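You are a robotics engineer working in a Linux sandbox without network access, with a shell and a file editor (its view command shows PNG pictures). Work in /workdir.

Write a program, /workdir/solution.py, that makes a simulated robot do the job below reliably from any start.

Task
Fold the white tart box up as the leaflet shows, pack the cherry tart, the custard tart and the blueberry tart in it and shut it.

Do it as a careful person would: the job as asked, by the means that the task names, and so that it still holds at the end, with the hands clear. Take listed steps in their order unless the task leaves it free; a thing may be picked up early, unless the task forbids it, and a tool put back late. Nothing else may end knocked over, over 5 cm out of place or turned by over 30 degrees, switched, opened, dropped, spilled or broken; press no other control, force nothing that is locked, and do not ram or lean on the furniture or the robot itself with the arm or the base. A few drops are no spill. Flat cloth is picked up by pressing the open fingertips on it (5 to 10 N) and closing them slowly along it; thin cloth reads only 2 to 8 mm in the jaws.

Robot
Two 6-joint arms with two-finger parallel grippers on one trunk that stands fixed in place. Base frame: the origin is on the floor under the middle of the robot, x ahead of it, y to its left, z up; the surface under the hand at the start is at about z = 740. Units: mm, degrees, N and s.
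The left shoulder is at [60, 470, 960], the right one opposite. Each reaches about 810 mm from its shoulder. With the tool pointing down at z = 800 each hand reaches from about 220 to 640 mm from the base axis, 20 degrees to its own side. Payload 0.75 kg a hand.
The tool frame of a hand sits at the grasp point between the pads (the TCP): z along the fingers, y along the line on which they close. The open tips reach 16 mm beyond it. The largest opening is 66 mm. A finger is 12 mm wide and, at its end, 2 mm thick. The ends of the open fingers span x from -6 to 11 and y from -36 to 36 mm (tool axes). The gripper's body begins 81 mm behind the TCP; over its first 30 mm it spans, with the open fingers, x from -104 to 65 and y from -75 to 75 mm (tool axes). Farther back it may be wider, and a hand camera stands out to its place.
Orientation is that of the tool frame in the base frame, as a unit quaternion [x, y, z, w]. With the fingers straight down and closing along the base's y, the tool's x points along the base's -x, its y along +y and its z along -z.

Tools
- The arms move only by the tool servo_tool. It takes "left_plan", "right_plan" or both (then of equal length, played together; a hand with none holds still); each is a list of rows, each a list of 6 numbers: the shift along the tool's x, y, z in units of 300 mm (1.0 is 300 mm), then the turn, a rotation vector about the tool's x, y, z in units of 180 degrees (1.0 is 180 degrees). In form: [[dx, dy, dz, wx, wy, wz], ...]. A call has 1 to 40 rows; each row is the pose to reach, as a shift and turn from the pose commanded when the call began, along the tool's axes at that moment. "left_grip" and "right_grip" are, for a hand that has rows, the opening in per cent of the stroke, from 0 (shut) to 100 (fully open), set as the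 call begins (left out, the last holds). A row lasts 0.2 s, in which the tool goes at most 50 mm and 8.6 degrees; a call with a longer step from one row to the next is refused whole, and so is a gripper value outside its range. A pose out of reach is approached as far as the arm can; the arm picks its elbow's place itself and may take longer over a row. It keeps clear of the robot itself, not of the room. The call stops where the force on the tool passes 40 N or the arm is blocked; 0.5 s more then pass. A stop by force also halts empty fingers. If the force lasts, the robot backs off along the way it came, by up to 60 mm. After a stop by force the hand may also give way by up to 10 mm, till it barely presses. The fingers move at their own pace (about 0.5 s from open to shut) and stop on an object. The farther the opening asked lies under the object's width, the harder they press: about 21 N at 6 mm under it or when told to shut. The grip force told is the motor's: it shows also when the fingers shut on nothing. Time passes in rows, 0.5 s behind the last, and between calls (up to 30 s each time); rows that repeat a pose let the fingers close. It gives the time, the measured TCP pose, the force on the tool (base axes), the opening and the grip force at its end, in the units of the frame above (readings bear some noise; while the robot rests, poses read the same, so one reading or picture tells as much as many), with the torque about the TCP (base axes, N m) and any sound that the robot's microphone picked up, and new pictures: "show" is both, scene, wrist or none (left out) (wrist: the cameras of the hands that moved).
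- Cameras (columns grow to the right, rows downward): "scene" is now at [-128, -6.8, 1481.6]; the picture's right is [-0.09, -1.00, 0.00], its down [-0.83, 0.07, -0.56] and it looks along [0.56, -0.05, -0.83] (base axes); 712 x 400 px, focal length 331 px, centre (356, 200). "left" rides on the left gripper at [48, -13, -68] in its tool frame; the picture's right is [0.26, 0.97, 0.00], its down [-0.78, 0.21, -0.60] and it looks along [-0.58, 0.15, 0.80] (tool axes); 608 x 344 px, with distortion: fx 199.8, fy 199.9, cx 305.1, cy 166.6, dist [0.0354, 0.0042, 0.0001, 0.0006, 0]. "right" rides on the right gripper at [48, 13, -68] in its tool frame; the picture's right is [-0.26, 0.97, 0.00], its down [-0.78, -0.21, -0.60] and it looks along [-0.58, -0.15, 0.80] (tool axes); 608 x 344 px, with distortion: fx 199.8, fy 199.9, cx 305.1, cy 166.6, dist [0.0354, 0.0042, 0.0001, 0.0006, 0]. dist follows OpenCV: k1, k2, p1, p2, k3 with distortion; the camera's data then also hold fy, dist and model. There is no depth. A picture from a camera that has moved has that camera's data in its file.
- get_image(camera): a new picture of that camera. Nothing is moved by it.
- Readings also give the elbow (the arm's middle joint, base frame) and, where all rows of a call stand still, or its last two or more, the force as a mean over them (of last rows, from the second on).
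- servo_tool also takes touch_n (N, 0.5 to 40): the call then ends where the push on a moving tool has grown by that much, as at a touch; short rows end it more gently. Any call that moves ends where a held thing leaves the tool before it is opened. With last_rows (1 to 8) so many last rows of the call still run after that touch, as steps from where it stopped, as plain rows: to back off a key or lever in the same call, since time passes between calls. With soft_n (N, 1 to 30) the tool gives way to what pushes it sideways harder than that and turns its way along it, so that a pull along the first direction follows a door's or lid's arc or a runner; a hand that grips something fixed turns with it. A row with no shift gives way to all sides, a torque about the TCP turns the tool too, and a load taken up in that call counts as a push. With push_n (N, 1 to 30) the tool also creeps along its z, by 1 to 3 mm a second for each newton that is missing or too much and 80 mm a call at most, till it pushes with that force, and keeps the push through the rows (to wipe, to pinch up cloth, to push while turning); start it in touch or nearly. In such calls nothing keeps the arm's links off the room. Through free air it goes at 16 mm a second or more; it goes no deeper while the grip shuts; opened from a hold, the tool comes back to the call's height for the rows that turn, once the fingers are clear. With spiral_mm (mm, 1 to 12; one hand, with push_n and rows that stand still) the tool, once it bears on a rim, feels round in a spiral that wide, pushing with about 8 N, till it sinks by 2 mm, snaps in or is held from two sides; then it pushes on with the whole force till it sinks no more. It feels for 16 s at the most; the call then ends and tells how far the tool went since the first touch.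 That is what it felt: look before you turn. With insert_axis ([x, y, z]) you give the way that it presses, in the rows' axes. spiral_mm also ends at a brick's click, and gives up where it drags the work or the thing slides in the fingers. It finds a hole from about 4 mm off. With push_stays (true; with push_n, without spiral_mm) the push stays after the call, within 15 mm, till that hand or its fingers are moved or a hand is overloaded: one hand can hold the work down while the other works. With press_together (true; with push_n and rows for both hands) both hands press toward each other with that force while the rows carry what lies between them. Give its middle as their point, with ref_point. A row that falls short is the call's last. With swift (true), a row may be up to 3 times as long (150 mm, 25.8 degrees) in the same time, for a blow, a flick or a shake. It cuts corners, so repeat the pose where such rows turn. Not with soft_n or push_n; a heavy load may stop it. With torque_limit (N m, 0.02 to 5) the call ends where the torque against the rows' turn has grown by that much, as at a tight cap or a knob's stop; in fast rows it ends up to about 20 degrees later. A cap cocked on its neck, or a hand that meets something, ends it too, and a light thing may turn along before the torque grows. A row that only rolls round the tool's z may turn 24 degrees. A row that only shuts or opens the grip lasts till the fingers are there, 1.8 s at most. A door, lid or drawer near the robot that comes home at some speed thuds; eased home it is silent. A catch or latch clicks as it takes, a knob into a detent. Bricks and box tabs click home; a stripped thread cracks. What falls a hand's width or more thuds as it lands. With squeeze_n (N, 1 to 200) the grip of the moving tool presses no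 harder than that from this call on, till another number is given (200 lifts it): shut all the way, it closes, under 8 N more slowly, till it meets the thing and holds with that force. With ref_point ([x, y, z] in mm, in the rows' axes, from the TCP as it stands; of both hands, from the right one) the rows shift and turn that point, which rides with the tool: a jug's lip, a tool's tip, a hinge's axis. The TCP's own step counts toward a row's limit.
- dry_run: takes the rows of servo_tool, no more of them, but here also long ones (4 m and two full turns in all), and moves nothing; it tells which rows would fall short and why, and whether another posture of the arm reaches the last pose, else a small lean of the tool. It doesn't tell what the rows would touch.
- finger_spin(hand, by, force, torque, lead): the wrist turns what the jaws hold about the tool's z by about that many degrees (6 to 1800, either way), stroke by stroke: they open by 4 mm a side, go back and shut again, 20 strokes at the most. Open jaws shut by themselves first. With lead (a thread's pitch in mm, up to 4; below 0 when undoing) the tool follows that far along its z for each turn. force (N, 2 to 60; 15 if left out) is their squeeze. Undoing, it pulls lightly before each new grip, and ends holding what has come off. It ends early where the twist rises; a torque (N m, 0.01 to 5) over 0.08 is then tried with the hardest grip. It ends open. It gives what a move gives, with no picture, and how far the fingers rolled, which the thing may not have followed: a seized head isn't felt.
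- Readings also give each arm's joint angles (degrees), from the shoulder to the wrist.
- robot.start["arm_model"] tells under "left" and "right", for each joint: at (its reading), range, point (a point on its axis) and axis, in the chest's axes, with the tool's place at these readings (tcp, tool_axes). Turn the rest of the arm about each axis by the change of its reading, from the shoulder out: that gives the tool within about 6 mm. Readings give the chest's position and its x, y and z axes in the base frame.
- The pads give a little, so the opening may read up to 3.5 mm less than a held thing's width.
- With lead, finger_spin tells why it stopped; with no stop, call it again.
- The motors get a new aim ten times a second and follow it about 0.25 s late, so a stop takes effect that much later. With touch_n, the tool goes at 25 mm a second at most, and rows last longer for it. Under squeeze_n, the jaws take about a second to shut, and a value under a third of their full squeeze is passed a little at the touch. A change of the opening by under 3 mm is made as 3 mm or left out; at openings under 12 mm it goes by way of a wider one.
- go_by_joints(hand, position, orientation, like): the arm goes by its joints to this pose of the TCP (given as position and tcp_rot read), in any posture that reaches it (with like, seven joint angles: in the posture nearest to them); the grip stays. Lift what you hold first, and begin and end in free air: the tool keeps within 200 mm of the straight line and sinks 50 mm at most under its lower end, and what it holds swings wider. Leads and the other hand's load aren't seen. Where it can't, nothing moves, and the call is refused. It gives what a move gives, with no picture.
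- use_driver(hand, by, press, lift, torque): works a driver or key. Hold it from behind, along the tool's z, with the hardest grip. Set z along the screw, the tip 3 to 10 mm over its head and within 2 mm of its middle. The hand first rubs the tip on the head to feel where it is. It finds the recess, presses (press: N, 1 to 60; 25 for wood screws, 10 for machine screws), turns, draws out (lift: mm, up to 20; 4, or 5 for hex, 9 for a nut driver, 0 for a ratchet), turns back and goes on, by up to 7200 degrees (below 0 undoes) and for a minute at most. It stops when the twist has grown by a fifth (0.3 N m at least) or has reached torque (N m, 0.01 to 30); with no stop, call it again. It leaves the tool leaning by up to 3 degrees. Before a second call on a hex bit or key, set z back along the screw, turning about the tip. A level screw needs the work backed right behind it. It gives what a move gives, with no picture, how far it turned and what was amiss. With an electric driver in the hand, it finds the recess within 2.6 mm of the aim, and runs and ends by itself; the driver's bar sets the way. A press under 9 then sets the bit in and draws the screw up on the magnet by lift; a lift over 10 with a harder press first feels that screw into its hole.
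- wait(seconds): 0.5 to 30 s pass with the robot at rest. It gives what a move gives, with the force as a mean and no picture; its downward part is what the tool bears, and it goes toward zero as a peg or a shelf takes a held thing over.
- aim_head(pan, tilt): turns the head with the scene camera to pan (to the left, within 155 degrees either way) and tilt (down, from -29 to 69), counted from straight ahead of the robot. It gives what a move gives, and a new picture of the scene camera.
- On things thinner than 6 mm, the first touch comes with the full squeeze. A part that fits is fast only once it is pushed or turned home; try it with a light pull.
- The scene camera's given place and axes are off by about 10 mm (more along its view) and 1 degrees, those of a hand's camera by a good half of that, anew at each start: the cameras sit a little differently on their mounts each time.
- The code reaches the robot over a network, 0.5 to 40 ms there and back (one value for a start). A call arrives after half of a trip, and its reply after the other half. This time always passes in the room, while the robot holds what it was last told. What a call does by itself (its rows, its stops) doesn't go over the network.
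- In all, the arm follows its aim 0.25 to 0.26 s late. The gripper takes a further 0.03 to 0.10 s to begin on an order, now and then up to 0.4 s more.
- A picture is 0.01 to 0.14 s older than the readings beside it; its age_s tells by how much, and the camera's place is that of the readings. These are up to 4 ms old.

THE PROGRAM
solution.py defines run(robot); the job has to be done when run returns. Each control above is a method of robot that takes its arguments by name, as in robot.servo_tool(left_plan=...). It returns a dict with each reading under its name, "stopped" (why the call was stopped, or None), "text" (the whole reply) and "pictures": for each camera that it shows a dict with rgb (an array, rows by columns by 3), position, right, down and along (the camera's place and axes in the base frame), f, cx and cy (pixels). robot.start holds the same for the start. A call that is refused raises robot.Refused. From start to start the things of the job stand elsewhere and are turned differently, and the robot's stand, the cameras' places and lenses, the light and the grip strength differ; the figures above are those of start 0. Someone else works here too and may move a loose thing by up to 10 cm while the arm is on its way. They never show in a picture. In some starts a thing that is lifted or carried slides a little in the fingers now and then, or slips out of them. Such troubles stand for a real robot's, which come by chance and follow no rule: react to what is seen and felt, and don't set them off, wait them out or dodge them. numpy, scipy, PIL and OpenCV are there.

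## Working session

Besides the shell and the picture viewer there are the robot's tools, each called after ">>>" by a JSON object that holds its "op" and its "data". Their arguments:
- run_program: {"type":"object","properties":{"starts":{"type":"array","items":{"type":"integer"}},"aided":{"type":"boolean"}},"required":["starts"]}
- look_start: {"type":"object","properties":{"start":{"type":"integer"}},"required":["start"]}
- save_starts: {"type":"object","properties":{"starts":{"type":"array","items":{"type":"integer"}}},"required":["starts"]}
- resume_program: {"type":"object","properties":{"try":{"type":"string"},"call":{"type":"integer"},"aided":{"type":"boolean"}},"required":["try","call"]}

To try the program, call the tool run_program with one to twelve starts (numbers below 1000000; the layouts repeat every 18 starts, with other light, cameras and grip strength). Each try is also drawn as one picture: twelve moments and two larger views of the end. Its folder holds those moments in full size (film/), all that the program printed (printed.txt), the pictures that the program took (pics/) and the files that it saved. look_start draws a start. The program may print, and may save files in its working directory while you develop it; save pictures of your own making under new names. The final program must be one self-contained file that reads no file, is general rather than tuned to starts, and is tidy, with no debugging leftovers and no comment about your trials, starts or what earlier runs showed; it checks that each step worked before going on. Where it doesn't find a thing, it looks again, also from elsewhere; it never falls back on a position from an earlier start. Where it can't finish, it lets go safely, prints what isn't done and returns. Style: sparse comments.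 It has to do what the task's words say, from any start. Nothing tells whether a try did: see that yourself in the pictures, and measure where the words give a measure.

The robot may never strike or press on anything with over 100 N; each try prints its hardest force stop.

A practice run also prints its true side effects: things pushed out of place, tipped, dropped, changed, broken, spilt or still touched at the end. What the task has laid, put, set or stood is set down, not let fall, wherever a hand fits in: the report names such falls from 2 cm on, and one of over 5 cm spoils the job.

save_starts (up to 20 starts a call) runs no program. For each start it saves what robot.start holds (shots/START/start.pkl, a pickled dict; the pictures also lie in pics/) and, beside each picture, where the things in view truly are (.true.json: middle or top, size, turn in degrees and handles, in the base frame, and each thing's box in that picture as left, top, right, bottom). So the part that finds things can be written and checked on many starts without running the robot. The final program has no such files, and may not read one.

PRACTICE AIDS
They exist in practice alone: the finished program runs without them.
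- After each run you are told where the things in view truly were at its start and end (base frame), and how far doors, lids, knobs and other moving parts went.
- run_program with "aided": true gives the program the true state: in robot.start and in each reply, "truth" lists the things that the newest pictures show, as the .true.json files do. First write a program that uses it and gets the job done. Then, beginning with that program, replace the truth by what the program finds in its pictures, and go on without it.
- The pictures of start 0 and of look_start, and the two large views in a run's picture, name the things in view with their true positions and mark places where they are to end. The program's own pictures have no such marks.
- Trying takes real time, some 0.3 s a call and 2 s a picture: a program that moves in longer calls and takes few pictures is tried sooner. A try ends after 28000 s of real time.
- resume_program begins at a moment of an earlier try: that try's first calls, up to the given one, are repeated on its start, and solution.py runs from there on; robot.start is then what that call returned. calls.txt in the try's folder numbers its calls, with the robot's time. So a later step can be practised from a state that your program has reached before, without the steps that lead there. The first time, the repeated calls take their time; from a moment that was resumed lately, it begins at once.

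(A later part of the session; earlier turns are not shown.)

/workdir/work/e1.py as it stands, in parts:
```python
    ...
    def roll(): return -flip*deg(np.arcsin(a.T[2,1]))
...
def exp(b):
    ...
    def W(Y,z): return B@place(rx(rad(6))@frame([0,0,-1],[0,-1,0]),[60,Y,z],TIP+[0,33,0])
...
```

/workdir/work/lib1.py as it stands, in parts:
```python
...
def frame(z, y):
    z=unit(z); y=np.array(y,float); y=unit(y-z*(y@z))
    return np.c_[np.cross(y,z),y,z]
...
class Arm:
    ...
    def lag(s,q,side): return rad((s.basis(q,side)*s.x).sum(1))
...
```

View /workdir/work/a.png

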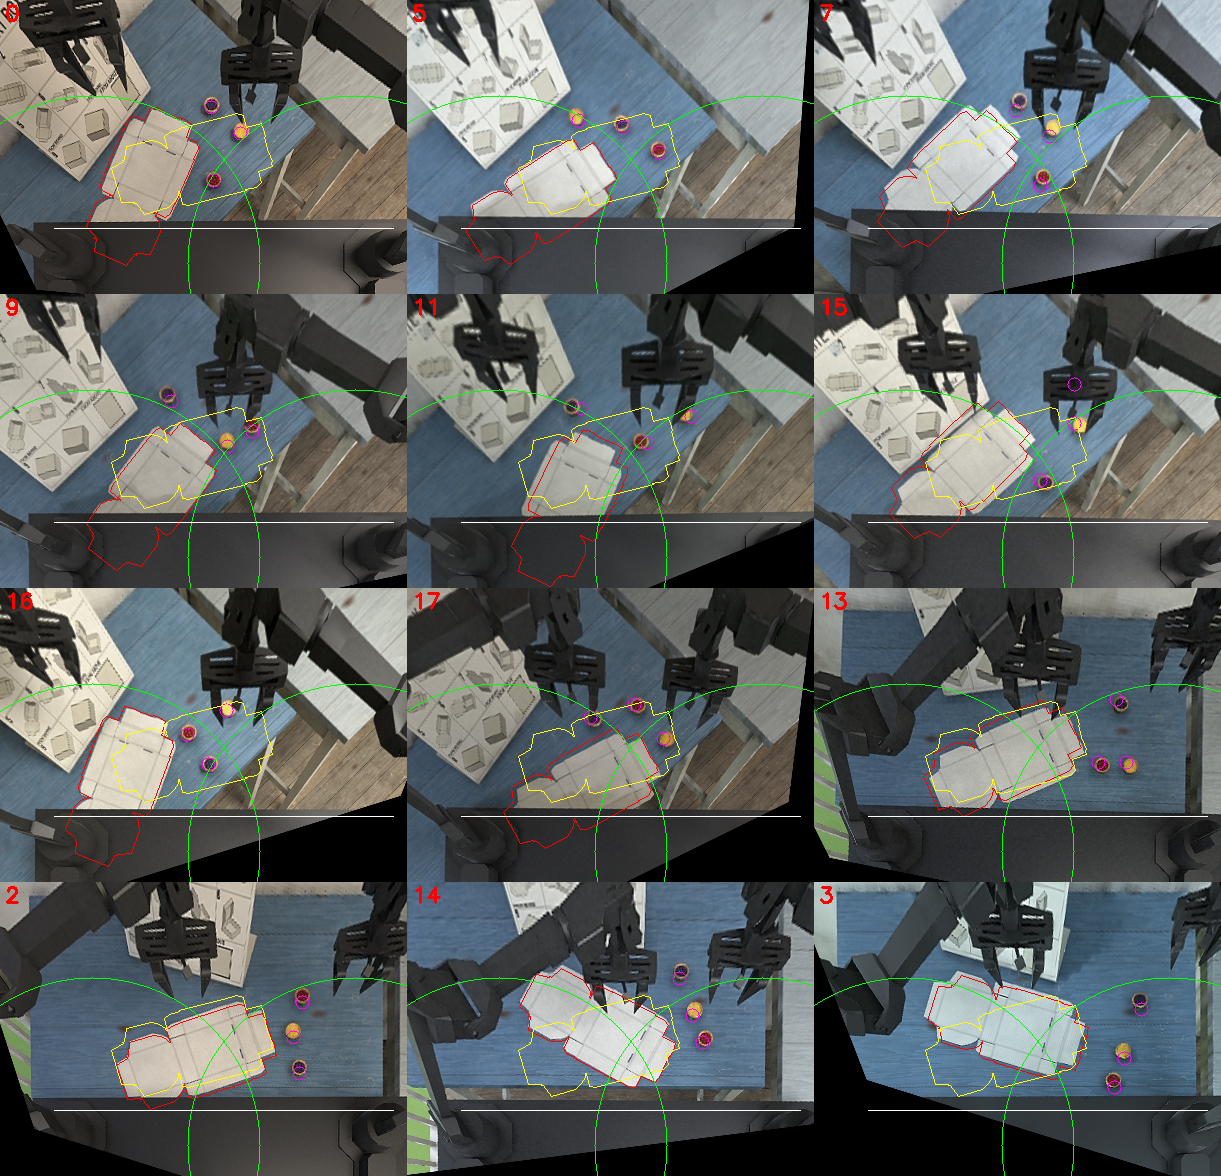

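```bash
cd /workdir; mkdir -p src; cat > src/a_base.py <<'E'
import cv2
import numpy as np
from scipy.ndimage import map_coordinates
from scipy.spatial.transform import Rotation

rad, deg, norm = np.radians, np.degrees, np.linalg.norm
TABLE = 740.
SIGN = {'left': -1, 'right': 1}
OTHER = {'left': 'right', 'right': 'left'}
TIP = np.array([2.5, 0, 15.5])


class Failed(Exception):
    pass


# ---------------------------------------------------------------- poses

def unit(v):
    return np.asarray(v, float) / norm(v)


def cos(a):
    return np.cos(rad(a))


def sin(a):
    return np.sin(rad(a))


def rx(a):
    return np.array([[1, 0, 0], [0, cos(a), -sin(a)], [0, sin(a), cos(a)]])


def ry(a):
    return np.array([[cos(a), 0, sin(a)], [0, 1, 0], [-sin(a), 0, cos(a)]])


def rz(a):
    return np.array([[cos(a), -sin(a), 0], [sin(a), cos(a), 0], [0, 0, 1]])


def rotv(v):
    return cv2.Rodrigues(rad(np.asarray(v, float)))[0]


def logr(R):
    return deg(Rotation.from_matrix(R).as_rotvec())


def pose(R=np.eye(3), p=(0, 0, 0)):
    T = np.eye(4)
    T[:3, :3], T[:3, 3] = R, p
    return T


def shift(*d):
    return pose(p=d)


def inv(T):
    return pose(T[:3, :3].T, -T[:3, :3].T @ T[:3, 3])


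def tf(T, P):
    return np.asarray(P, float) @ T[:3, :3].T + T[:3, 3]


def place(R, p, at=TIP):
    """The pose with orientation R whose point `at` lies at p."""
    return pose(R, np.asarray(p, float) - R @ np.asarray(at, float))


def blend(A, B, t, at=TIP):
    R = A[:3, :3] @ rotv(logr(A[:3, :3].T @ B[:3, :3]) * t)
    return place(R, tf(A, at) * (1 - t) + tf(B, at) * t, at)


def apart(A, B, at=TIP):
    return norm(tf(A, at) - tf(B, at)), norm(logr(A[:3, :3].T @ B[:3, :3]))


def flat_pose(x, y, yaw):
    return pose(rz(yaw), [x, y, TABLE])


def yaw_of(T):
    return deg(np.arctan2(T[1, 0], T[0, 0]))


def wrap(a):
    return (a + 180) % 360 - 180


DOWN = ry(180)


# ---------------------------------------------------------------- arms

Q_MIN = np.array([-175, -104, 2, -175, -105, -175])
Q_MAX = np.array([175, 70, 178, 175, 126, 175])
STIFFNESS = np.array([.75, 3.5, 3.6, .8, 1.9, .2])  # N m per degree


def shoulder(hand):
    return np.array([60, -470. * SIGN[hand], 960])


def chain(hand, q):
    """Tool pose, and a point and the axis of each joint."""
    s, p0 = SIGN[hand], shoulder(hand)
    R1 = rz(s * q[0])
    R2 = R1 @ ry(q[1])
    R3 = R2 @ ry(q[2])
    R4 = R3 @ rz(s * q[3])
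    R5 = R4 @ ry(q[4])
    R6 = R5 @ rz(s * q[5])
    p1 = p0 + R2 @ [59.55, 0, 300]
    p2 = p1 + R3[:, 2] * 300
    axes = np.array([[0, 0, s], R1[:, 1], R2[:, 1], s * R3[:, 2], R4[:, 1], s * R5[:, 2]])
    return pose(R6, p2 + R6[:, 2] * 199.8), np.array([p0, p0, p1, p2, p2, p2]), axes


def fk(hand, q):
    return chain(hand, q)[0]


def ik(hand, T):
    s = SIGN[hand]
    w = T[:3, 3] - T[:3, 2] * 199.8 - shoulder(hand)
    upper, kink = np.hypot(59.55, 300), np.arctan2(59.55, 300)
    c = (w @ w - upper ** 2 - 300 ** 2) / (600 * upper)
    if abs(c) > 1:
        return None
    bend = np.arccos(c)
    rise = np.arctan2(np.hypot(w[0], w[1]), w[2]) - np.arctan2(300 * np.sin(bend), upper + 300 * c)
    q1, q2, q3 = deg([np.arctan2(w[1], w[0]), rise - kink, bend + kink])
    M = (rz(q1) @ ry(q2 + q3)).T @ T[:3, :3]
    q4, q5, q6 = deg([np.arctan2(M[1, 2], M[0, 2]), np.arccos(np.clip(M[2, 2], -1, 1)),
                      np.arctan2(M[2, 1], -M[2, 0])])
    return np.array([s * q1, q2, q3, s * q4, q5, s * q6])


def joint_margin(hand, T):
    q = ik(hand, T)
    return -99 if q is None else min((q - Q_MIN).min(), (Q_MAX - q).min())


def gravity_torque(hand, q):
    T, P, A = chain(hand, q)
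    masses = ((P[0] + P[2]) / 2, .8, 1), ((P[2] + P[3]) / 2, .8, 2), (tf(T, [-8, 0, -130]), .9, 5)
    return sum(m * (np.arange(6) <= last) * (A * np.cross(p - P, [0, 0, -.00981])).sum(1)
               for p, m, last in masses)


def read_pose(reply, hand):
    return pose(Rotation.from_quat(reply[hand + '_tcp_rot']).as_matrix(), reply[hand + '_position'])


class Arm:
    """One arm: where it truly is, and what to command so that it gets to a goal."""

    def __init__(self, hand):
        self.hand = hand
        self.cal = np.zeros(18)  # joint offsets, sag per N m, camera mount
        # A joint trails its command by a constant, by its weight, and by friction.
        self.lag = np.c_[np.zeros(6), [0, .05, 0, 0, 0, 0], [.15, .5, .45, .15, .4, .25], [0, .04, .04, 0, 0, 0]]
        spread = ([.05, 0, .1, 0], [.2, .05, .2, .03], [.2, .08, .2, .05], [.1, .3, .1, 0], [.1, .3, .2, 0],
                  [.1, 0, .1, 0])
        self.lag_cov = np.array([np.diag(np.square(s)) for s in spread])
        self.sense = np.zeros(6)
        self.load = np.zeros(6)
        self.command = self.goal = None

    def read(self, reply):
        self.q = np.delete(reply[self.hand + '_joint angles'], 2).astype(float)
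        told = read_pose(reply, self.hand)
        for _ in range(2):
            T, P, A = chain(self.hand, self.q)
            J = np.r_[np.cross(A, T[:3, 3] - P).T, A.T * 100]
            miss = np.r_[told[:3, 3] - T[:3, 3], 100 * rad(logr(told[:3, :3] @ T[:3, :3].T))]
            self.q += deg(np.linalg.solve(J.T @ J + np.eye(6) * 100, J.T @ miss))
        self.width = reply[self.hand + '_gripper_width']
        self.force = np.array(reply.get(self.hand + '_mean force', reply[self.hand + '_force']))

    def error(self, q, cal=None):
        cal = self.cal if cal is None else cal
        return cal[:6] + cal[6:12] * gravity_torque(self.hand, q)

    @property
    def pose(self):
        return fk(self.hand, self.q + self.error(self.q))

    def solve(self, T):
        q = ik(self.hand, T)
        if q is None:
            raise Failed('a pose is out of reach')
        return q - self.error(q)

    def lag_terms(self, q):
        G = gravity_torque(self.hand, q)
        return np.c_[np.ones(6), G, -self.sense, -self.sense * abs(G)]

    def give(self, q, load):
        """How far the joints yield to a force (load[:3]) exerted at a tool point (load[3:])."""
        T, P, A = chain(self.hand, q)
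        return np.cross(A, tf(T, load[3:]) - P) @ load[:3] / 1000 / STIFFNESS

    def commands(self, path, load, free):
        """Poses to command along a path, and the joints that end up sliding."""
        pressing = load[:3].any()
        loaded = pressing or self.load[:3].any()
        last = self.q if free else self.solve(self.goal)
        run, out = np.zeros(6), []
        for i, T in enumerate(path):
            q = self.solve(T)
            step, last, t = q - last, q, (i + 1) / len(path)
            self.sense = np.clip(self.sense * (.5 if pressing else 1) + step / (.1 if loaded else .05), -1, 1)
            run = np.where(run * step > 0, run + step, step)
            give = self.give(q, self.load) * (1 - t) + self.give(q, load) * t
            out.append(fk(self.hand, q - (self.lag_terms(q) * self.lag).sum(1) + give))
        self.goal, self.load = path[-1], load
        return out, abs(run) > .6

    def learn(self, sliding):
        terms, seen = self.lag_terms(self.q), self.q - ik(self.hand, self.command)
        for j in np.flatnonzero(sliding):
            P, h = self.lag_cov[j], terms[j]
            gain = P @ h / (h @ P @ h + .01)
            self.lag[j] += gain * np.clip(seen[j] - h @ self.lag[j], -.6, .6)
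            P += np.diag([.0005, 0, .0005, 0]) - np.outer(gain, h @ P)


class Stopped(Failed):
    pass


def divide(start, path, step, turn, at=TIP, least=1):
    out = []
    for T in path:
        far, angle = apart(start, T, at)
        n = int(max(least, np.ceil(far / step - 1e-6), np.ceil(angle / turn - 1e-6)))
        out += [blend(start, T, (i + 1) / n, at) for i in range(n)]
        start = T
    return out


class Mover:
    def __init__(self, robot):
        self.robot = robot
        self.arm = {hand: Arm(hand) for hand in SIGN}
        self.take(robot.start)

    def take(self, reply):
        self.reply = reply
        for arm in self.arm.values():
            arm.read(reply)
        return reply

    def anchor(self, hand):
        """Make the commanded pose known by commanding the present one."""
        arm = self.arm[hand]
        T = fk(hand, arm.q)
        self.take(self.robot.go_by_joints(hand=hand, position=T[:3, 3].tolist(),
                                          orientation=Rotation.from_matrix(T[:3, :3]).as_quat().tolist(),
                                          like=np.insert(arm.q, 2, 0).tolist()))
        arm.command, arm.goal, arm.load = T, arm.pose, np.zeros(6)

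    def go(self, hand, *path, step=25, turn=6, rows=1, hold=0, free=True, grip=None, press=None, at=TIP, **options):
        """Lead the hand through true poses; press is a downward force at the tool point `at`."""
        arm = self.arm[hand]
        load = arm.load if press is None else np.r_[0, 0, -press, at]
        free = free and not load[:3].any() and not arm.load[:3].any()
        commands, sliding = arm.commands(divide(arm.goal, path, step, turn, least=rows), load, free)
        plan = divide(arm.command, commands, 48, 8.3, at=(0, 0, 0)) + commands[-1:] * hold
        if grip is not None:
            options[hand + '_grip'] = float(np.clip(grip / .66, 0, 100))
        for i in range(0, len(plan), 40):
            part = [inv(arm.command) @ T for T in plan[i:i + 40]]
            options[hand + '_plan'] = [(D[:3, 3] / 300).tolist() + (logr(D[:3, :3]) / 180).tolist() for D in part]
            reply = self.take(self.robot.servo_tool(**options))
            arm.command = plan[i:i + 40][-1]
            if reply['stopped'] or 'out of reach' in reply['text']:
                arm.command, arm.goal, arm.load = read_pose(reply, hand), arm.pose, np.zeros(6)
                raise Stopped('the %s hand was stopped (%s)' % (hand, reply['stopped'] or 'out of reach'))
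        if free:
            arm.learn(sliding)

    def miss(self, hand, at=TIP):
        arm = self.arm[hand]
        return tf(arm.pose, at) - tf(arm.goal, at)

    def settle(self, hand, tolerance=.8):
        for _ in range(3):
            if norm(self.miss(hand)) > tolerance:
                self.go(hand, self.arm[hand].goal)

    def insist(self, hand, at=TIP, limit=12, tolerance=1.):
        """Push on until a tool point is where it should be, against what resists it."""
        arm = self.arm[hand]
        goal, extra = arm.goal, np.zeros(3)
        for _ in range(4):
            miss = tf(goal, at) - tf(arm.pose, at)
            if norm(miss) < tolerance or norm(extra) > limit - .1:
                break
            extra += miss
            extra *= min(1, limit / norm(extra))
            self.go(hand, shift(*extra) @ goal, free=False, rows=2)

    def rise(self, hand, height, **options):
        T = self.arm[hand].goal
        self.go(hand, shift(0, 0, max(0, TABLE + height - tf(T, TIP)[2])) @ T, **options)

    def swing(self, hand, T, floor=100, **options):
        """Go to T by the joints, keeping the fingertips `floor` over the table."""
        arm = self.arm[hand]
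        a, b = ik(hand, arm.goal), ik(hand, T)
        if a is None or b is None:
            raise Failed('a pose is out of reach')
        n = int(max(abs(b - a).max() / 6, apart(arm.goal, T)[0] / 40)) + 1
        path = []
        for i in range(1, n + 1):
            R = fk(hand, a + (b - a) * i / n)[:3, :3]
            path.append(place(R, tf(arm.goal, TIP) + (tf(T, TIP) - tf(arm.goal, TIP)) * i / n))
        self.go(hand, *path, step=45, turn=8, **options)
E
cat > src/b_box.py <<'E'


# ---------------------------------------------------------------- the box

# Blank frame: origin under the middle of the base, x to the front wall, y to the far side.
CARD = 3.


def mirrored(half):
    half = np.array(half, float)
    return np.vstack([half, half[::-1] * [1, -1]])


def make_panels():
    """name: (parent, crease frame with y outward, outline on the flat blank)"""
    def crease(x, y, outward):
        return pose(rz(outward - 90), [x, y, CARD / 2])

    panels = {
        'base': (None, None, mirrored([(89.1, 84), (-89, 84)])),
        'front': ('base', crease(89.1, 0, 0), mirrored([(142.3, 85.2), (89.1, 85.2)])),
        'top': ('front', crease(142.3, 0, 0), mirrored([(149, 81.3), (142.3, 81.3)])),
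        'inner': ('top', crease(149, 0, 0),
                  mirrored([(200, 27), (203, 30), (203, 61), (200, 64), (200, 78.6), (149, 81.3)])),
        'back': ('base', crease(-89, 0, 180), mirrored([(-89, 84), (-142, 84)])),
        'lid': ('back', crease(-142, 0, 180), mirrored([(-142, 79.4), (-310.4, 79.4)])),
        'flap': ('lid', crease(-310.4, 0, 180), mirrored([(-310.4, 75), (-356, 63.5)]))}
    side = np.array([(86.3, 84), (86.3, 137.2), (-86.3, 137.2), (-86.3, 84)])
    ear = np.array([(85.7, 87), (145.7, 87), (145.7, 125.3), (125.5, 135.1), (85.7, 135.1)])
    wing = np.array([(-148.5, 79.4), (-150, 87), (-158, 99.5), (-174, 112), (-197.5, 124.7), (-286.5, 124.7),
                     (-304, 79.4)])
    for name, s in (('near', -1), ('far', 1)):
        panels[name + ' side'] = ('base', crease(0, 84 * s, 90 * s), (side * [1, s])[::s])
        panels[name + ' wing'] = ('lid', crease(-242, 79.4 * s, 90 * s), (wing * [1, s])[::s])
        for end, e in (('front', 1), ('back', -1)):
            panels['%s %s ear' % (name, end)] = (name + ' side', crease(85.7 * e, 111 * s, 90 - 90 * e),
                                                 (ear * [e, s])[::e * s])
    return panels


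PANELS = make_panels()
CREASES = list(PANELS)[1:]


def length_of(name):
    _, crease, outline = PANELS[name]
    return tf(inv(crease), np.c_[outline, np.zeros(len(outline))])[:, 1].max()


class Box:
    def __init__(self, base):
        self.base = base
        self.angle = dict.fromkeys(CREASES, 0.)

    def frames(self):
        """For each panel, the pose that takes it from the flat blank to the room."""
        out = {'base': self.base}
        for name in CREASES:
            parent, crease, _ = PANELS[name]
            out[name] = out[parent] @ crease @ pose(rx(self.angle[name])) @ inv(crease)
        return out

    def crease(self, name):
        return self.frames()[PANELS[name][0]] @ PANELS[name][1]
E
cat > src/dev.py <<'E'


# ======== development hooks
import pickle, time
np.set_printoptions(precision=1, suppress=True, linewidth=220)
CAL8={'left':[0.92,1.39,-0.8,-3.39,0.55,-0.51, 0,-0.07,-0.03,0.22,0.05,0.32, -2.41,0.33,0.6,-0.31,0.16,0.21],
      'right':[-1.31,1.1,-1.33,2.53,1.46,-1.46, 0,-0.06,0.19,-0.44,0.33,0.22, -3.43,4.5,3.38,0.02,-0.72,-0.36]}
TRUE={'front':'front wall','top':'wall top','inner':'inner wall','back':'back wall','lid':'lid','flap':'lid flap'}
for n_,t_ in (('near','left'),('far','right')):
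    TRUE.update({n_+' side':t_+' side',n_+' wing':t_+' lid wing',n_+' front ear':t_+' front ear',n_+' back ear':t_+' back ear'})
def short(n): return ''.join(w[0] for w in n.split()) if ' ' in n else n[:3]
def true_box(things,box):
    th={t['name']:t for t in things}; src=[];dst=[]
    for n,t in TRUE.items():
        t=th.get('white tart box '+t)
        if t: box.angle[n]=t['now']
    b0=box.base; box.base=np.eye(4); F=box.frames(); box.base=b0
    for n in ('front','back','near side','far side','top','inner','lid','flap'):
        t=th.get('white tart box '+TRUE[n])
        if t and (PANELS[n][0]=='base' or abs(box.angle['back' if n in('lid','flap') else 'front'])<1 and abs(box.angle['lid'])<1):
            src.append(tf(F[n],PANELS[n][1][:3,3])[:2]); dst.append(t['pivot'][:2])
    if 'white tart box' in th: src.append([0,0]); dst.append(th['white tart box']['centre'][:2])
    if len(src)>1:
        s=np.array(src,float)@[1,1j]; d=np.array(dst,float)@[1,1j]; a=np.angle(((d-d.mean())*np.conj(s-s.mean())).sum()); c=d.mean()-s.mean()*np.exp(1j*a)
        box.base=flat_pose(c.real,c.imag,deg(a))
    return th
def say(box): return '(%.1f %.1f %.1f) '%(*box.base[:2,3],yaw_of(box.base))+' '.join('%s=%.0f'%(short(n),a) for n,a in box.angle.items() if abs(a)>.6)
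class Spy:
    """wraps the robot: logs all replies"""
    def __init__(s,robot): s.r=robot; s.start=robot.start; s.log=[dict(robot.start)]; s.Refused=robot.Refused; s.job=None
    def __getattr__(s,name):
        def call(**kw):
            r=getattr(s.r,name)(**kw); e=dict(r); e['call']=name; s.log.append(e)
            if s.job: e['cal']={h:a.cal.copy() for h,a in s.job.arm.items()}; e['goal']={h:a.goal for h,a in s.job.arm.items()}
            n=[l[:170] for l in r.get('text','').split('\n') if not l.startswith(('stops so','clock','left_','right_','chest','head','left joints','right joints','scene','left cam','right cam'))]
            if n and name!='get_image' or r.get('stopped'): print('  NOTE',len(s.log)-1,n,r.get('stopped'))
            return r
        return call
    def save(s): pickle.dump(s.log,open('log.pkl','wb'))
E
cat > work/clear.py <<'E'
# offline clearance checks with a perfect fake robot
from scipy.spatial import ConvexHull
def boxv(x,y,z): return np.array([[a,b,c] for a in x for b in y for c in z],float)
def parts(h,w):
    out={}
    for s in (1,-1):
        v=np.vstack([boxv((-2,7),(w/2,w/2+2),[15.5]),boxv((-30,27),(w/2,w/2+26),[-52]),boxv((-30,17),(w/2,w/2+26),[-78])]); out['finger%+d'%s]=v*[1,s,1]
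    out['rail']=boxv((-37,17),(-75,75),(-78,-108)); out['body']=boxv((-40,30),(-35,35),(-108,-215))
    y=13*SIGN[h]; out['cam']=boxv((17,65),(y-22,y+22),(-66,-110)); out['lump']=boxv((-118,-37),(-25,25),(-95,-145))
    return out
def edgepts(v,n=6):
    H=ConvexHull(v); E={tuple(sorted((s[i],s[j]))) for s in H.simplices for i in range(3) for j in range(i)}
    return np.vstack([v[a]+(v[b]-v[a])*t for a,b in E for t in np.linspace(0,1,n)])
_c={}
def shape(h,w):
    k=(h,round(w))
    if k not in _c: _c[k]={n:(np.unique(ConvexHull(v).equations.round(6),axis=0),edgepts(v)) for n,v in parts(h,w).items()}
    return _c[k]
def dist(eq,P): return (P@eq[:,:3].T+eq[:,3]).max(1).min()
PP={n:np.vstack([np.c_[a+(b-a)*np.linspace(0,1,int(norm(b-a)/4)+2)[:,None],np.full(int(norm(b-a)/4)+2,1.5)] for a,b in zip(p[2],np.roll(p[2],-1,0))]) for n,p in PANELS.items()}
def armpts(h,T):
    q=ik(h,T); _,P,_=chain(h,q); return P[2]+(P[3]-P[2])*np.linspace(0,1,10)[:,None]
class Fake:
    class Refused(Exception): pass
    def __init__(s):
        s.T={'left':pose(DOWN,[348,231,1072]),'right':pose(DOWN,[345,-172,995])}; s.w={h:66. for h in SIGN}; s.start=s.reply(); s.job=None; s.worst={}; s.t=0
    def reply(s):
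        r={'stopped':None,'text':''}
        for h,T in s.T.items():
            q=ik(h,T); r.update({h+'_position':T[:3,3],h+'_tcp_rot':Rotation.from_matrix(T[:3,:3]).as_quat(),h+'_joint angles':np.insert(q,2,0),h+'_gripper_width':s.w[h],h+'_force':np.zeros(3)})
        return r
    def note(s,k,v,what):
        if v<s.worst.get(k,(1e9,))[0]: s.worst[k]=(v,what)
    def check(s,h):
        T=s.T[h]; o=OTHER[h]; q=ik(h,T); m=np.minimum(q-Q_MIN,Q_MAX-q); s.note('joint',m.min(),'%s J%d'%(h[0],m.argmin()+1)); s.note('J5',q[4],h[0])
        if abs(q-s.q).max()>25: s.note('jump',-abs(q-s.q).max(),h[0])
        s.q=q; A=shape(h,s.w[h]); Bs=shape(o,s.w[o]); D=inv(T)@s.T[o]; fo=tf(inv(T),armpts(o,s.T[o])); fh=armpts(h,T)
        Po=np.vstack([p for _,p in Bs.values()])
        for n,(eq,p) in A.items():
            s.note('hands',dist(eq,tf(D,Po)),n); s.note('hands',dist(eq,fo)-32,n+'/arm'); W=tf(T,p)
            s.note('deck',np.maximum(W[:,0]-185,W[:,2]-833).min(),h[0]+' '+n)
            if 'finger' not in n: s.note('table',W[:,2].min()-TABLE,h[0]+' '+n)
        for n,(eq,p) in Bs.items(): s.note('hands',dist(eq,tf(inv(s.T[o]),fh))-32,'arm/'+n)
        if s.job:
            for pn,F in s.job.box.frames().items():
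                if pn in s.job.touching or tf(F,PP[pn])[:,2].max()<TABLE+5: continue
                P=tf(inv(T)@F,PP[pn])
                for n,(eq,p) in A.items(): s.note('box',dist(eq,P)-1.5,'%s %s/%s'%(h[0],n,pn))
    def report(s,tag):
        print('%-22s t=%3d'%(tag,s.t),' | '.join('%s %.0f %s'%(k,v,w) for k,(v,w) in s.worst.items() if v<{'joint':12,'J5':20,'hands':40,'deck':25,'table':25,'box':12,'jump':0}[k])); s.worst={}
    def go_by_joints(s,hand,position,orientation,like): s.T[hand]=pose(Rotation.from_quat(orientation).as_matrix(),position); return s.reply()
    def wait(s,seconds): s.t+=seconds; return s.reply()
    def servo_tool(s,**kw):
        for h in SIGN:
            if h+'_plan' in kw:
                if h+'_grip' in kw: s.w[h]=kw[h+'_grip']*.66 if kw[h+'_grip']>0 or 'squeeze_n' not in kw or kw['squeeze_n']>100 else s.w[h]-4
                T0=s.T[h]; s.q=ik(h,T0); s.t+=.5+.2*len(kw[h+'_plan'])
                for row in kw[h+'_plan']:
                    s.T[h]=T0@pose(rotv(np.array(row[3:])*180),np.array(row[:3])*300); s.check(h)
        return s.reply()
E
```

```text
(no output)
```

```bash
cd /workdir; cat > src/d_job.py <<'E'


# ---------------------------------------------------------------- the job

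OPEN = 66.
PARK = {'left': place(DOWN, [330, 400, 930]), 'right': place(DOWN, [330, -400, 930])}


def fingertip(side, width=OPEN):
    return TIP + [0, side * width / 2, 0]


def reachable(hand, choices, enough=7):
    """The first of the choices (lists of poses) that the arm reaches well."""
    margins = []
    for poses in choices:
        joints = [ik(hand, T) for T in poses]
        margin = min(joint_margin(hand, T) for T in poses)
        if margin > 0 and abs(np.diff(joints + joints[-1:], axis=0)).max() > 150:
            margin = -1
        margins.append(margin)
        if margin >= enough:
            break
    if max(margins) < 1:
        raise Failed('the %s hand does not reach its work' % hand)
    return int(np.argmax(margins))


class Job(Mover):
    def __init__(self, robot):
        super().__init__(robot)
        self.box = None
        self.touching = ()

    def park(self, hand):
        self.rise(hand, 120)
        self.swing(hand, PARK[hand])

    def hover(self, hand, T, height=100, **options):
        self.rise(hand, height)
        self.swing(hand, shift(0, 0, TABLE + height - tf(T, TIP)[2]) @ T, **options)

    def hold(self, hand, x, slant=30, force=15):
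        """Pin the base to the table with shut fingers, the hand leaning away along the blank."""
        away = SIGN[hand]
        T = self.box.base @ place(ry(away * slant) @ DOWN @ rz(180 * (away < 0)), [x, 0, CARD + 2])
        self.hover(hand, T, grip=0, squeeze_n=200)
        self.go(hand, shift(0, 0, 5) @ T)
        self.settle(hand, 1.5)
        self.go(hand, T, press=force, rows=4)

    def let_go(self, hand):
        arm = self.arm[hand]
        self.go(hand, shift(0, 0, 4) @ arm.goal, press=0, rows=3)
        self.go(hand, arm.goal @ shift(0, 0, -60))
        self.park(hand)

    def edge_frame(self, name, along):
        return self.box.crease(name) @ shift(along, 0, -CARD / 2)

    def stance(self, hand, name, along, spots):
        """How the hand stands at a panel's edge: the closing line across the crease, the back of the hand
        turned from the other hand, leaning along the crease as far as the reach needs."""
        E = self.edge_frame(name, along)
        to_other = E[:3, 0] @ (shoulder(OTHER[hand]) - shoulder(hand))
        to_shoulder = np.sign(E[:3, 0] @ (shoulder(hand) - E[:3, 3]))
        first = -1 if to_other > 0 else 1
        options = [(flip, ry(lean * to_shoulder) @ DOWN @ rz(90 - 90 * flip))
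                   for flip in (first, -first) for lean in (0, 8, 16, 24, 30)]
        return options[reachable(hand, [[E @ place(rx(roll) @ R, [0, y, z], fingertip(flip)) for y, z, roll in spots]
                                        for flip, R in options])]

    def lift_edge(self, hand, name, along, reach=None):
        """Raise a panel off the table: one fingertip stands behind the crease, the other presses on the
        panel's edge from outside and lifts it as the hand rolls."""
        arm, L = self.arm[hand], reach or length_of(name)
        flip, R = self.stance(hand, name, along, [(L + 4, 0, -3), (L + 4, 100, 0), (L - 15, 40, 40)])

        def at(roll, width, z):
            return self.edge_frame(name, along) @ place(rx(roll) @ R, [0, L - 62, z], fingertip(-flip, width))

        self.touching = (name, 'inner')
        self.hover(hand, at(-3, OPEN, 0), grip=OPEN)
        self.go(hand, at(-3, OPEN, 30))
        self.look()
        self.go(hand, at(-3, OPEN, 7), step=8)
        self.settle(hand)
        self.go(hand, at(-3, OPEN, 1), press=14, rows=4)
        E, pivot = self.edge_frame(name, along), tf(arm.pose, fingertip(-flip))
        level = deg(np.arcsin(flip * arm.pose[2, 1]))

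        def rolled(roll, width):
            return place(E[:3, :3] @ rx(roll) @ R, pivot, fingertip(-flip, width))

        self.go(hand, rolled(level, OPEN), press=20, at=fingertip(-flip, OPEN * .7), rows=3)
        self.go(hand, rolled(level, 61), grip=0, squeeze_n=7, hold=2)
        width = arm.width
        for roll in (12, 40):
            if arm.width < width - 8 or width < 50:
                break
            self.go(hand, rolled(roll, width), turn=3, press=20, at=fingertip(-flip, width))
        self.go(hand, shift(0, 0, 3) @ arm.goal, press=0, rows=2)
        roll = deg(np.arcsin(flip * arm.pose[2, 1]))
        self.go(hand, at(roll, OPEN, 15), at(roll, OPEN, 30), at(0, OPEN, 70), grip=OPEN)

    def fold_over(self, hand, name, along, angle, seconds, dip=0):
        """Push a raised panel round its crease with the flat of one open finger."""
        arm, L, rest = self.arm[hand], length_of(name), self.box.angle[name]
        spots = [(L * cos(rest) + 9, max(5, L * sin(rest) - 14), -6)]
        for a in range(int(rest), 91, 10):
            spots.append((L * cos(a) + 1.5, max(5, L * sin(a) - 14), -6 + (6 + dip) * np.clip((a - 30) / 40, 0, 1)))
        radius = L - 12
        for a in np.arange(angle, 92, -6)[::-1]:
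            spots.append((radius * cos(a) + 2 * sin(a), 1.5 + radius * sin(a) - 2 * cos(a), dip))
        flip, R = self.stance(hand, name, along, [spots[0], spots[-1], (spots[0][0], 100, -6)])

        def at(y, z, roll):
            return self.edge_frame(name, along) @ place(rx(roll) @ R, [0, y, z], fingertip(flip))

        self.touching = (name,)
        self.hover(hand, at(*spots[0]), 80, grip=OPEN)
        self.go(hand, at(*spots[0]), step=15)
        self.settle(hand, 1.5)
        self.go(hand, *[at(*spot) for spot in spots[1:]], step=8, free=False)
        self.insist(hand, fingertip(flip))
        self.peek(name)
        if seconds:
            self.take(self.robot.wait(seconds=seconds))
        back = [spot for spot in spots[::-2] if spot[0] < 0]
        self.go(hand, *[at(*spot) for spot in back], at(20, L - 8, 0), at(32, L + 25, 0), step=12, free=False)

    def fold_ear(self, hand, name, angle, seconds):
        """Sweep an ear round its upright crease with the shut fingers."""
        E, radius = self.box.crease(name), 38
        up = np.sign(E[2, 0])
        spots = [tf(E, [up * 24, radius * cos(a), radius * sin(a)])
                 for a in np.linspace(self.box.angle[name] - 42, angle - 21, 15)]
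        toward = (spots[7] - shoulder(hand))[:2]
        heading = deg(np.arctan2(toward[1], toward[0]))
        at = TIP - [0, 0, 20]
        choices = [[place(rz(heading) @ ry(-slant) @ DOWN @ rz(180), p, at) for p in spots] for slant in (10, 18, 25, 32)]
        path = choices[reachable(hand, [c + [shift(0, 0, 60) @ c[0]] for c in choices])]
        self.touching = (name,)
        self.hover(hand, path[0], 90, grip=0, squeeze_n=200)
        self.go(hand, path[0])
        self.settle(hand, 2)
        self.go(hand, *path[1:], step=8, free=False)
        self.insist(hand, at, 6)
        self.peek(name)
        if seconds:
            self.take(self.robot.wait(seconds=seconds))
        self.go(hand, *path[-2:-7:-1], shift(0, 0, 45) @ path[-7], step=12, free=False)

    def lock_front(self):
        """Curl the front wall up, the inner wall over and down, and squeeze its tabs home."""
        hand = 'right'

        def at(x, z, slant, width, finger, turn):
            side = finger * (1 if turn == 90 else -1)
            return self.box.base @ place(ry(slant) @ DOWN @ rz(turn), [x, 0, z], fingertip(side, width))

        turn = (90, -90)[reachable(hand, [[at(215, 5, 35, 0, 1, t), at(91, 41, 0, 40, -1, t)] for t in (90, -90)])]
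        lead = lambda x, z, slant, width=0: at(x, z, slant, width, 1, turn)
        trail = lambda x, z, slant, width: at(x, z, slant, width, -1, turn)
        self.touching = ('front', 'top', 'inner')
        self.hover(hand, lead(218, 5, 35), grip=0, squeeze_n=200)
        self.go(hand, lead(218, 5, 35), step=15)
        self.settle(hand)
        self.go(hand, lead(192, 6, 35), lead(170, 32, 35), lead(140, 60, 38), lead(115, 76, 42), step=6, free=False)
        self.peek('raised')
        self.go(hand, lead(113, 78, 42, 55), grip=55, rows=3, free=False)
        self.go(hand, lead(80, 78, 42, 55), step=6, free=False)
        self.peek('80')
        self.go(hand, trail(91, 41, 42, 55), step=6, free=False)
        self.peek('trail')
        self.go(hand, trail(91, 41, 20, 48), grip=48, turn=4, free=False)
        self.peek('20')
        self.go(hand, trail(91, 38, 0, 42), grip=42, turn=4, free=False)
        self.peek('0')
        self.go(hand, trail(91, 18, 0, 32), grip=32, step=5, free=False)
        self.peek('down')
        for width in (24, 17, 12):
            self.go(hand, trail(91, 18, 0, width), grip=width, rows=3, free=False, squeeze_n=15)
            self.peek('w%d' % width)
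        self.go(hand, trail(91, 18, 0, 9), grip=0, rows=3, hold=3, free=False, squeeze_n=15)
        self.peek('shut')
        self.go(hand, trail(95, 18, 0, 20), grip=20, rows=3, free=False)
        self.peek('open')
        self.go(hand, trail(95, 90, 0, 20), free=False)
E
cat > src/x1.py <<'E'

class Dev(Job):
    fake=False
    def truth(s,box,cams=('scene',)):
        th={}
        for c in cams: th.update(true_box(s.robot.get_image(camera=c)['truth'],box))
        return th
    def look(s,tag=None,**nominal):
        if s.fake:
            s.box.angle.update({k.replace('_',' '):v for k,v in nominal.items()})
            if tag: s.robot.report(tag)
            return
        s.truth(s.box)
        if tag: s.robot.log[-1]['tag']=tag; print('#',len(s.robot.log)-1,tag,say(s.box))
    def peek(s,tag):
        if s.fake: return
        b=Box(s.box.base); b.angle=dict(s.box.angle); s.truth(b); s.robot.log[-1]['tag']=tag
        print('   ',len(s.robot.log)-1,tag,say(b),*['%s F%s m%s w%.0f'%(h[0],a.force.round(),s.miss(h).round(),a.width) for h,a in s.arm.items() if tf(a.pose,TIP)[2]<TABLE+110])
    def begin(s):
        for h,a in s.arm.items():
            if s.fake: a.lag*=0; a.lag_cov*=0; a.give=lambda q,l:np.zeros(6); a.learn=lambda x:None
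            else: a.cal=np.array(CAL8[h])
            s.anchor(h)
        if not s.fake: s.box=Box(np.eye(4)); s.look('begin')
    def drag(s,goal):
        h='left'; rel=place(DOWN@rz(90),[-60,0,CARD]); T=s.box.base@rel
        s.hover(h,T,grip=OPEN); s.go(h,shift(0,0,5)@T); s.settle(h); s.go(h,T,press=5,rows=3); s.peek('press')
        s.go(h,goal@rel,step=10,turn=3); s.peek('dragged'); s.go(h,shift(0,0,4)@s.arm[h].goal,press=0,rows=2); s.rise(h,80); s.look('drag')
    def sides(s):
        s.hold('right',55); s.lift_edge('left','far side',-50); s.look('lift far',far_side=20)
        s.fold_over('left','far side',-50,140,10); s.look('far side',far_side=85); s.park('left'); s.let_go('right')
        s.hold('left',-50); s.lift_edge('right','near side',-45); s.look('lift near',near_side=20)
        s.fold_over('right','near side',-45,140,10); s.look('near side',near_side=85)
        s.lift_edge('right','top',0,200-142.3); s.look('lift inner',inner=15,top=10)
    def ears(s,h,end):
        for n in ('far','near'):
            s.fold_ear(h,n+' '+end+' ear',145,4); s.look(n+' '+end+' ear',**{n+'_'+end+'_ear':85})
def run(robot):
    r=Spy(robot); j=Dev(r); r.job=j
    try: j.begin(); script(j)
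    finally: r.save()
E
cat > src/s.py <<'E'
def script(s):
    s.park('right')
    if not s.fake: s.drag(flat_pose(425,35,-76))
    s.park('left'); s.look('parked')
    s.sides(); s.ears('right','front'); s.lock_front(); s.look('locked',front=90,top=90,inner=90)
    s.park('right'); s.let_go('left'); s.look('end')
E
cat > work/mk.sh <<'E'
cd /workdir; cat src/a_base.py src/b_box.py $( [ -f src/c_see.py ] && echo src/c_see.py ) src/d_job.py src/dev.py src/x1.py src/s.py > solution.py
E
cat > work/fake.py <<'E'
import sys,subprocess
subprocess.run(['bash','work/mk.sh']); exec(open('solution.py').read()); exec(open('work/clear.py').read())
a=[float(x) for x in sys.argv[1:]] or [425,35,-76]
r=Fake(); j=Dev(r); j.fake=True; j.box=Box(flat_pose(*a)); r.job=j; j.begin(); script(j)
E
time python3 work/fake.py
```

```text
parked                 t=  5 
lift far               t= 28 joint 11 l J2 | hands -4 lump
far side               t= 54 joint 10 l J2 | hands 37 cam
lift near              t= 91 joint 8 r J2 | table 20 r rail
near side              t=113 joint 11 r J2 | hands 19 cam
lift inner             t=137 joint 9 r J2 | box 12 r rail/near sideTraceback (most recent call last):
  File "/workdir/work/fake.py", line 4, in <module>
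    r=Fake(); j=Dev(r); j.fake=True; j.box=Box(flat_pose(*a)); r.job=j; j.begin(); script(j)
                                                                                   ~~~~~~^^^
  File "<string>", line 663, in script
  File "<string>", line 654, in ears
  File "<string>", line 531, in fold_ear
  File "<string>", line 414, in reachable
Failed: the right hand does not reach its work

real	0m1.310s
user	0m1.330s
sys	0m0.078s
```

```bash
cd /workdir; python3 - <<'E'
s=open('src/a_base.py').read()
s=s[:s.index('\n    def swing(')]
s+='''

# ---------------------------------------------------------------- clearance

def hand_blocks(hand, width):
    """The gripper as blocks (low corner, high corner) in the tool frame."""
    w, y = width / 2, 13 * SIGN[hand]
    blocks = [[(-37, -75, -108), (17, 75, -78)], [(-40, -35, -215), (30, 35, -108)],
              [(17, y - 22, -110), (65, y + 22, -66)], [(-118, -25, -145), (-37, 25, -95)]]
    for back, front, half, thick in ((0, 15.5, 7, 5), (-16, 0, 13, 11), (-36, -16, 20, 18), (-78, -36, 28, 26)):
        blocks += [[(-half, w, back), (half, w + thick, front)], [(-half, -w - thick, back), (half, -w, front)]]
    return np.array(blocks, float)


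GRID = np.stack(np.meshgrid(*[[0, .5, 1]] * 3), -1).reshape(-1, 1, 3)
DECK = np.array([[(-400, -605, 0), (185, 605, 833)]], float)


def block_points(blocks):
    return (blocks[:, 0] + GRID * (blocks[:, 1] - blocks[:, 0])).reshape(-1, 3)


def block_gap(blocks, points):
    outside = np.maximum(blocks[:, None, 0] - points, points - blocks[:, None, 1])
    return (norm(np.maximum(outside, 0), axis=-1) + np.minimum(outside.max(-1), 0)).min()


def forearm(hand, T):
    _, P, _ = chain(hand, ik(hand, T))
    return np.linspace(P[2], P[3], 8)
'''
open('src/a_base.py','w').write(s)
s=open('src/d_job.py').read()
a=s.index('def reachable('); b=s.index('class Job')
s=s[:a]+s[b:]
a=s.index('    def park('); b=s.index('    def hold(')
s=s[:a]+'''    def ease(self, hand, path, width):
        """How much room the tightest pose of a path leaves; under 0 it is too tight."""
        joints = [ik(hand, T) for T in path]
        if any(q is None for q in joints) or abs(np.diff(joints + joints[-1:], axis=0)).max() > 150:
            return -999
        limit = min(min((q - Q_MIN).min(), (Q_MAX - q).min(), q[4] - 8) for q in joints)
        other = self.arm[OTHER[hand]]
        own, theirs = hand_blocks(hand, width), hand_blocks(other.hand, other.width)
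        points, their_points = block_points(own), tf(other.goal, block_points(theirs))
        their_arm, card = forearm(other.hand, other.goal), self.box.standing(self.touching)
        room = [4 * (limit - 7) if limit > 1 else limit - 100]
        for T in path:
            back, there = inv(T), tf(T, points)
            room += [block_gap(own, tf(back, their_points)) - 30, block_gap(own, tf(back, their_arm)) - 65,
                     block_gap(theirs, tf(inv(other.goal), there)) - 30, block_gap(DECK, there) - 25,
                     block_gap(theirs, tf(inv(other.goal), forearm(hand, T))) - 65,
                     tf(T, block_points(own[:4]))[:, 2].min() - TABLE - 15,
                     2 * (block_gap(own, tf(back, card)) - 8)]
        return min(room)

    def choose(self, hand, choices, width):
        """The index of the first choice (a list of poses) with room enough, else of the roomiest."""
        rooms = []
        for path in choices:
            rooms.append(self.ease(hand, path, width))
            if rooms[-1] >= 0:
                break
        if max(rooms) < -27:
            raise Failed('the %s hand finds no room for its work' % hand)
        return int(np.argmax(rooms))

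    def swing(self, hand, T, **options):
        """Go to T through free air, by way of the hand's own side or from higher up if need be."""
        start = self.arm[hand].goal
        home = tf(PARK[hand], TIP)

        def leg(A, B):
            a, b = ik(hand, A), ik(hand, B)
            if a is None or b is None:
                return [B]
            n = int(max(abs(b - a).max() / 7, apart(A, B)[0] / 40)) + 1
            return [place(fk(hand, q)[:3, :3], p) for q, p in
                    zip(np.linspace(a, b, n + 1)[1:], np.linspace(tf(A, TIP), tf(B, TIP), n + 1)[1:])]

        def drawn_back(A, share, up):
            p, q = tf(A, TIP), ik(hand, A)
            p = p + (home - p) * share + [0, 0, up]
            turn = deg(np.arctan2(*(p - shoulder(hand))[1::-1])) - SIGN[hand] * q[0]
            return place(rz(turn) @ A[:3, :3], p)

        if ik(hand, T) is None:
            raise Failed('a pose is out of reach')
        routes = [[]] + [[drawn_back(start, s, up), drawn_back(T, s, up)]
                         for s, up in ((.25, 20), (0, 70), (.5, 30), (1, 0), (.3, 130))]
        paths = [sum((leg(A, B) for A, B in zip([start] + route, route + [T])), []) for route in routes]
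        touching, self.touching = self.touching, ()
        path = paths[self.choose(hand, [p[1:-1:2] or p for p in paths], OPEN)]
        self.touching = touching
        self.go(hand, *path, step=45, turn=8, **options)

    def park(self, hand):
        self.rise(hand, 100)
        self.swing(hand, PARK[hand])

    def hover(self, hand, T, height=100, **options):
        self.rise(hand, height)
        self.swing(hand, shift(0, 0, TABLE + height - tf(T, TIP)[2]) @ T, **options)

'''+s[b:]
a=s.index('        to_other ='); b=s.index('    def lift_edge(')
s=s[:a]+'''        to_shoulder = np.sign(E[:3, 0] @ (shoulder(hand) - E[:3, 3]))
        first = -1 if E[:3, 0] @ (shoulder(OTHER[hand]) - shoulder(hand)) > 0 else 1
        options = [(flip, ry(lean * to_shoulder) @ DOWN @ rz(90 - 90 * flip))
                   for flip in (first, -first) for lean in (0, 8, 16, 24, 30)]
        choices = [[E @ place(rx(roll) @ R, [0, y, z], fingertip(flip)) for y, z, roll in spots] for flip, R in options]
        return options[self.choose(hand, choices, OPEN)]

'''+s[b:]
s=s.replace('''        arm, L = self.arm[hand], reach or length_of(name)
''','''        arm, L = self.arm[hand], reach or length_of(name)
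        self.touching = (name, 'inner')
''').replace('''        self.touching = (name, 'inner')
        self.hover(hand, at(-3''','''        self.hover(hand, at(-3''').replace('(L - 15, 40, 40)','(L - 11, 45, 40)')
s=s.replace('''        flip, R = self.stance(hand, name, along, [spots[0]''','''        self.touching = (name,)
        flip, R = self.stance(hand, name, along, [spots[0]''').replace('''        self.touching = (name,)
        self.hover(hand, at(*spots''','''        self.hover(hand, at(*spots''')
a=s.index('        choices = [[place(rz(heading)'); b=s.index('        self.hover(hand, path[0], 90')
s=s[:a]+'''        choices = [[place(rz(heading) @ ry(-slant) @ DOWN @ rz(spin), p, at) for p in spots]
                   for slant in (8, 16, 24, 32) for spin in SIGN[hand] * np.array([-90, -135, -45, 0])]
        self.touching = (name,)
        path = choices[self.choose(hand, [[shift(0, 0, 60) @ c[0]] + c[::2] for c in choices], 0)]
'''+s[b:]
s=s.replace('''        turn = (90, -90)[reachable(hand, [[at(215, 5, 35, 0, 1, t), at(91, 41, 0, 40, -1, t)] for t in (90, -90)])]
''','''        self.touching = ('front', 'top', 'inner')
        turn = (90, -90)[self.choose(hand, [[at(215, 5, 35, 0, 1, t), at(91, 41, 0, 40, -1, t)] for t in (90, -90)], 40)]
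''').replace('''        self.touching = ('front', 'top', 'inner')
        self.hover(hand, lead''','''        self.hover(hand, lead''')
open('src/d_job.py','w').write(s)
s=open('src/b_box.py').read()
s=s.replace('''class Box:''','''def along_outline(outline, spacing):
    return np.vstack([np.linspace(a, b, int(norm(b - a) / spacing) + 1, endpoint=False)
                      for a, b in zip(outline, np.roll(outline, -1, 0))])


RIMS = {name: along_outline(np.c_[p[2], np.full(len(p[2]), CARD / 2)], 12) for name, p in PANELS.items()}


class Box:''')+'''
    def standing(self, but=()):
        """Points on the rims of the panels that stand off the table."""
        P = np.vstack([tf(F, RIMS[name]) for name, F in self.frames().items() if name not in but] + [[0, 0, 1e4]])
        return P[P[:, 2] > TABLE + 8]
'''
open('src/b_box.py','w').write(s)
E
time python3 work/fake.py
```

```text
parked                 t=  4 
lift far               t= 27 J5 11 l | hands 24 lump | jump -32 l
far side               t= 53 joint 10 l J2 | hands 37 cam
lift near              t= 88 joint 8 r J2 | table 20 r rail
near side              t=109 hands 28 cam
lift inner             t=131 joint 9 r J2 | box 12 r rail/near side
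far front ear          t=144 joint 10 r J2 | hands 28 rail | box 12 r finger-1/far side
near front ear         t=158 hands 32 rail | box 10 r finger+1/near side
locked                 t=189 box 9 r finger+1/far front ear
end                    t=199 
real	0m1.857s
user	0m2.026s
sys	0m0.036s
```

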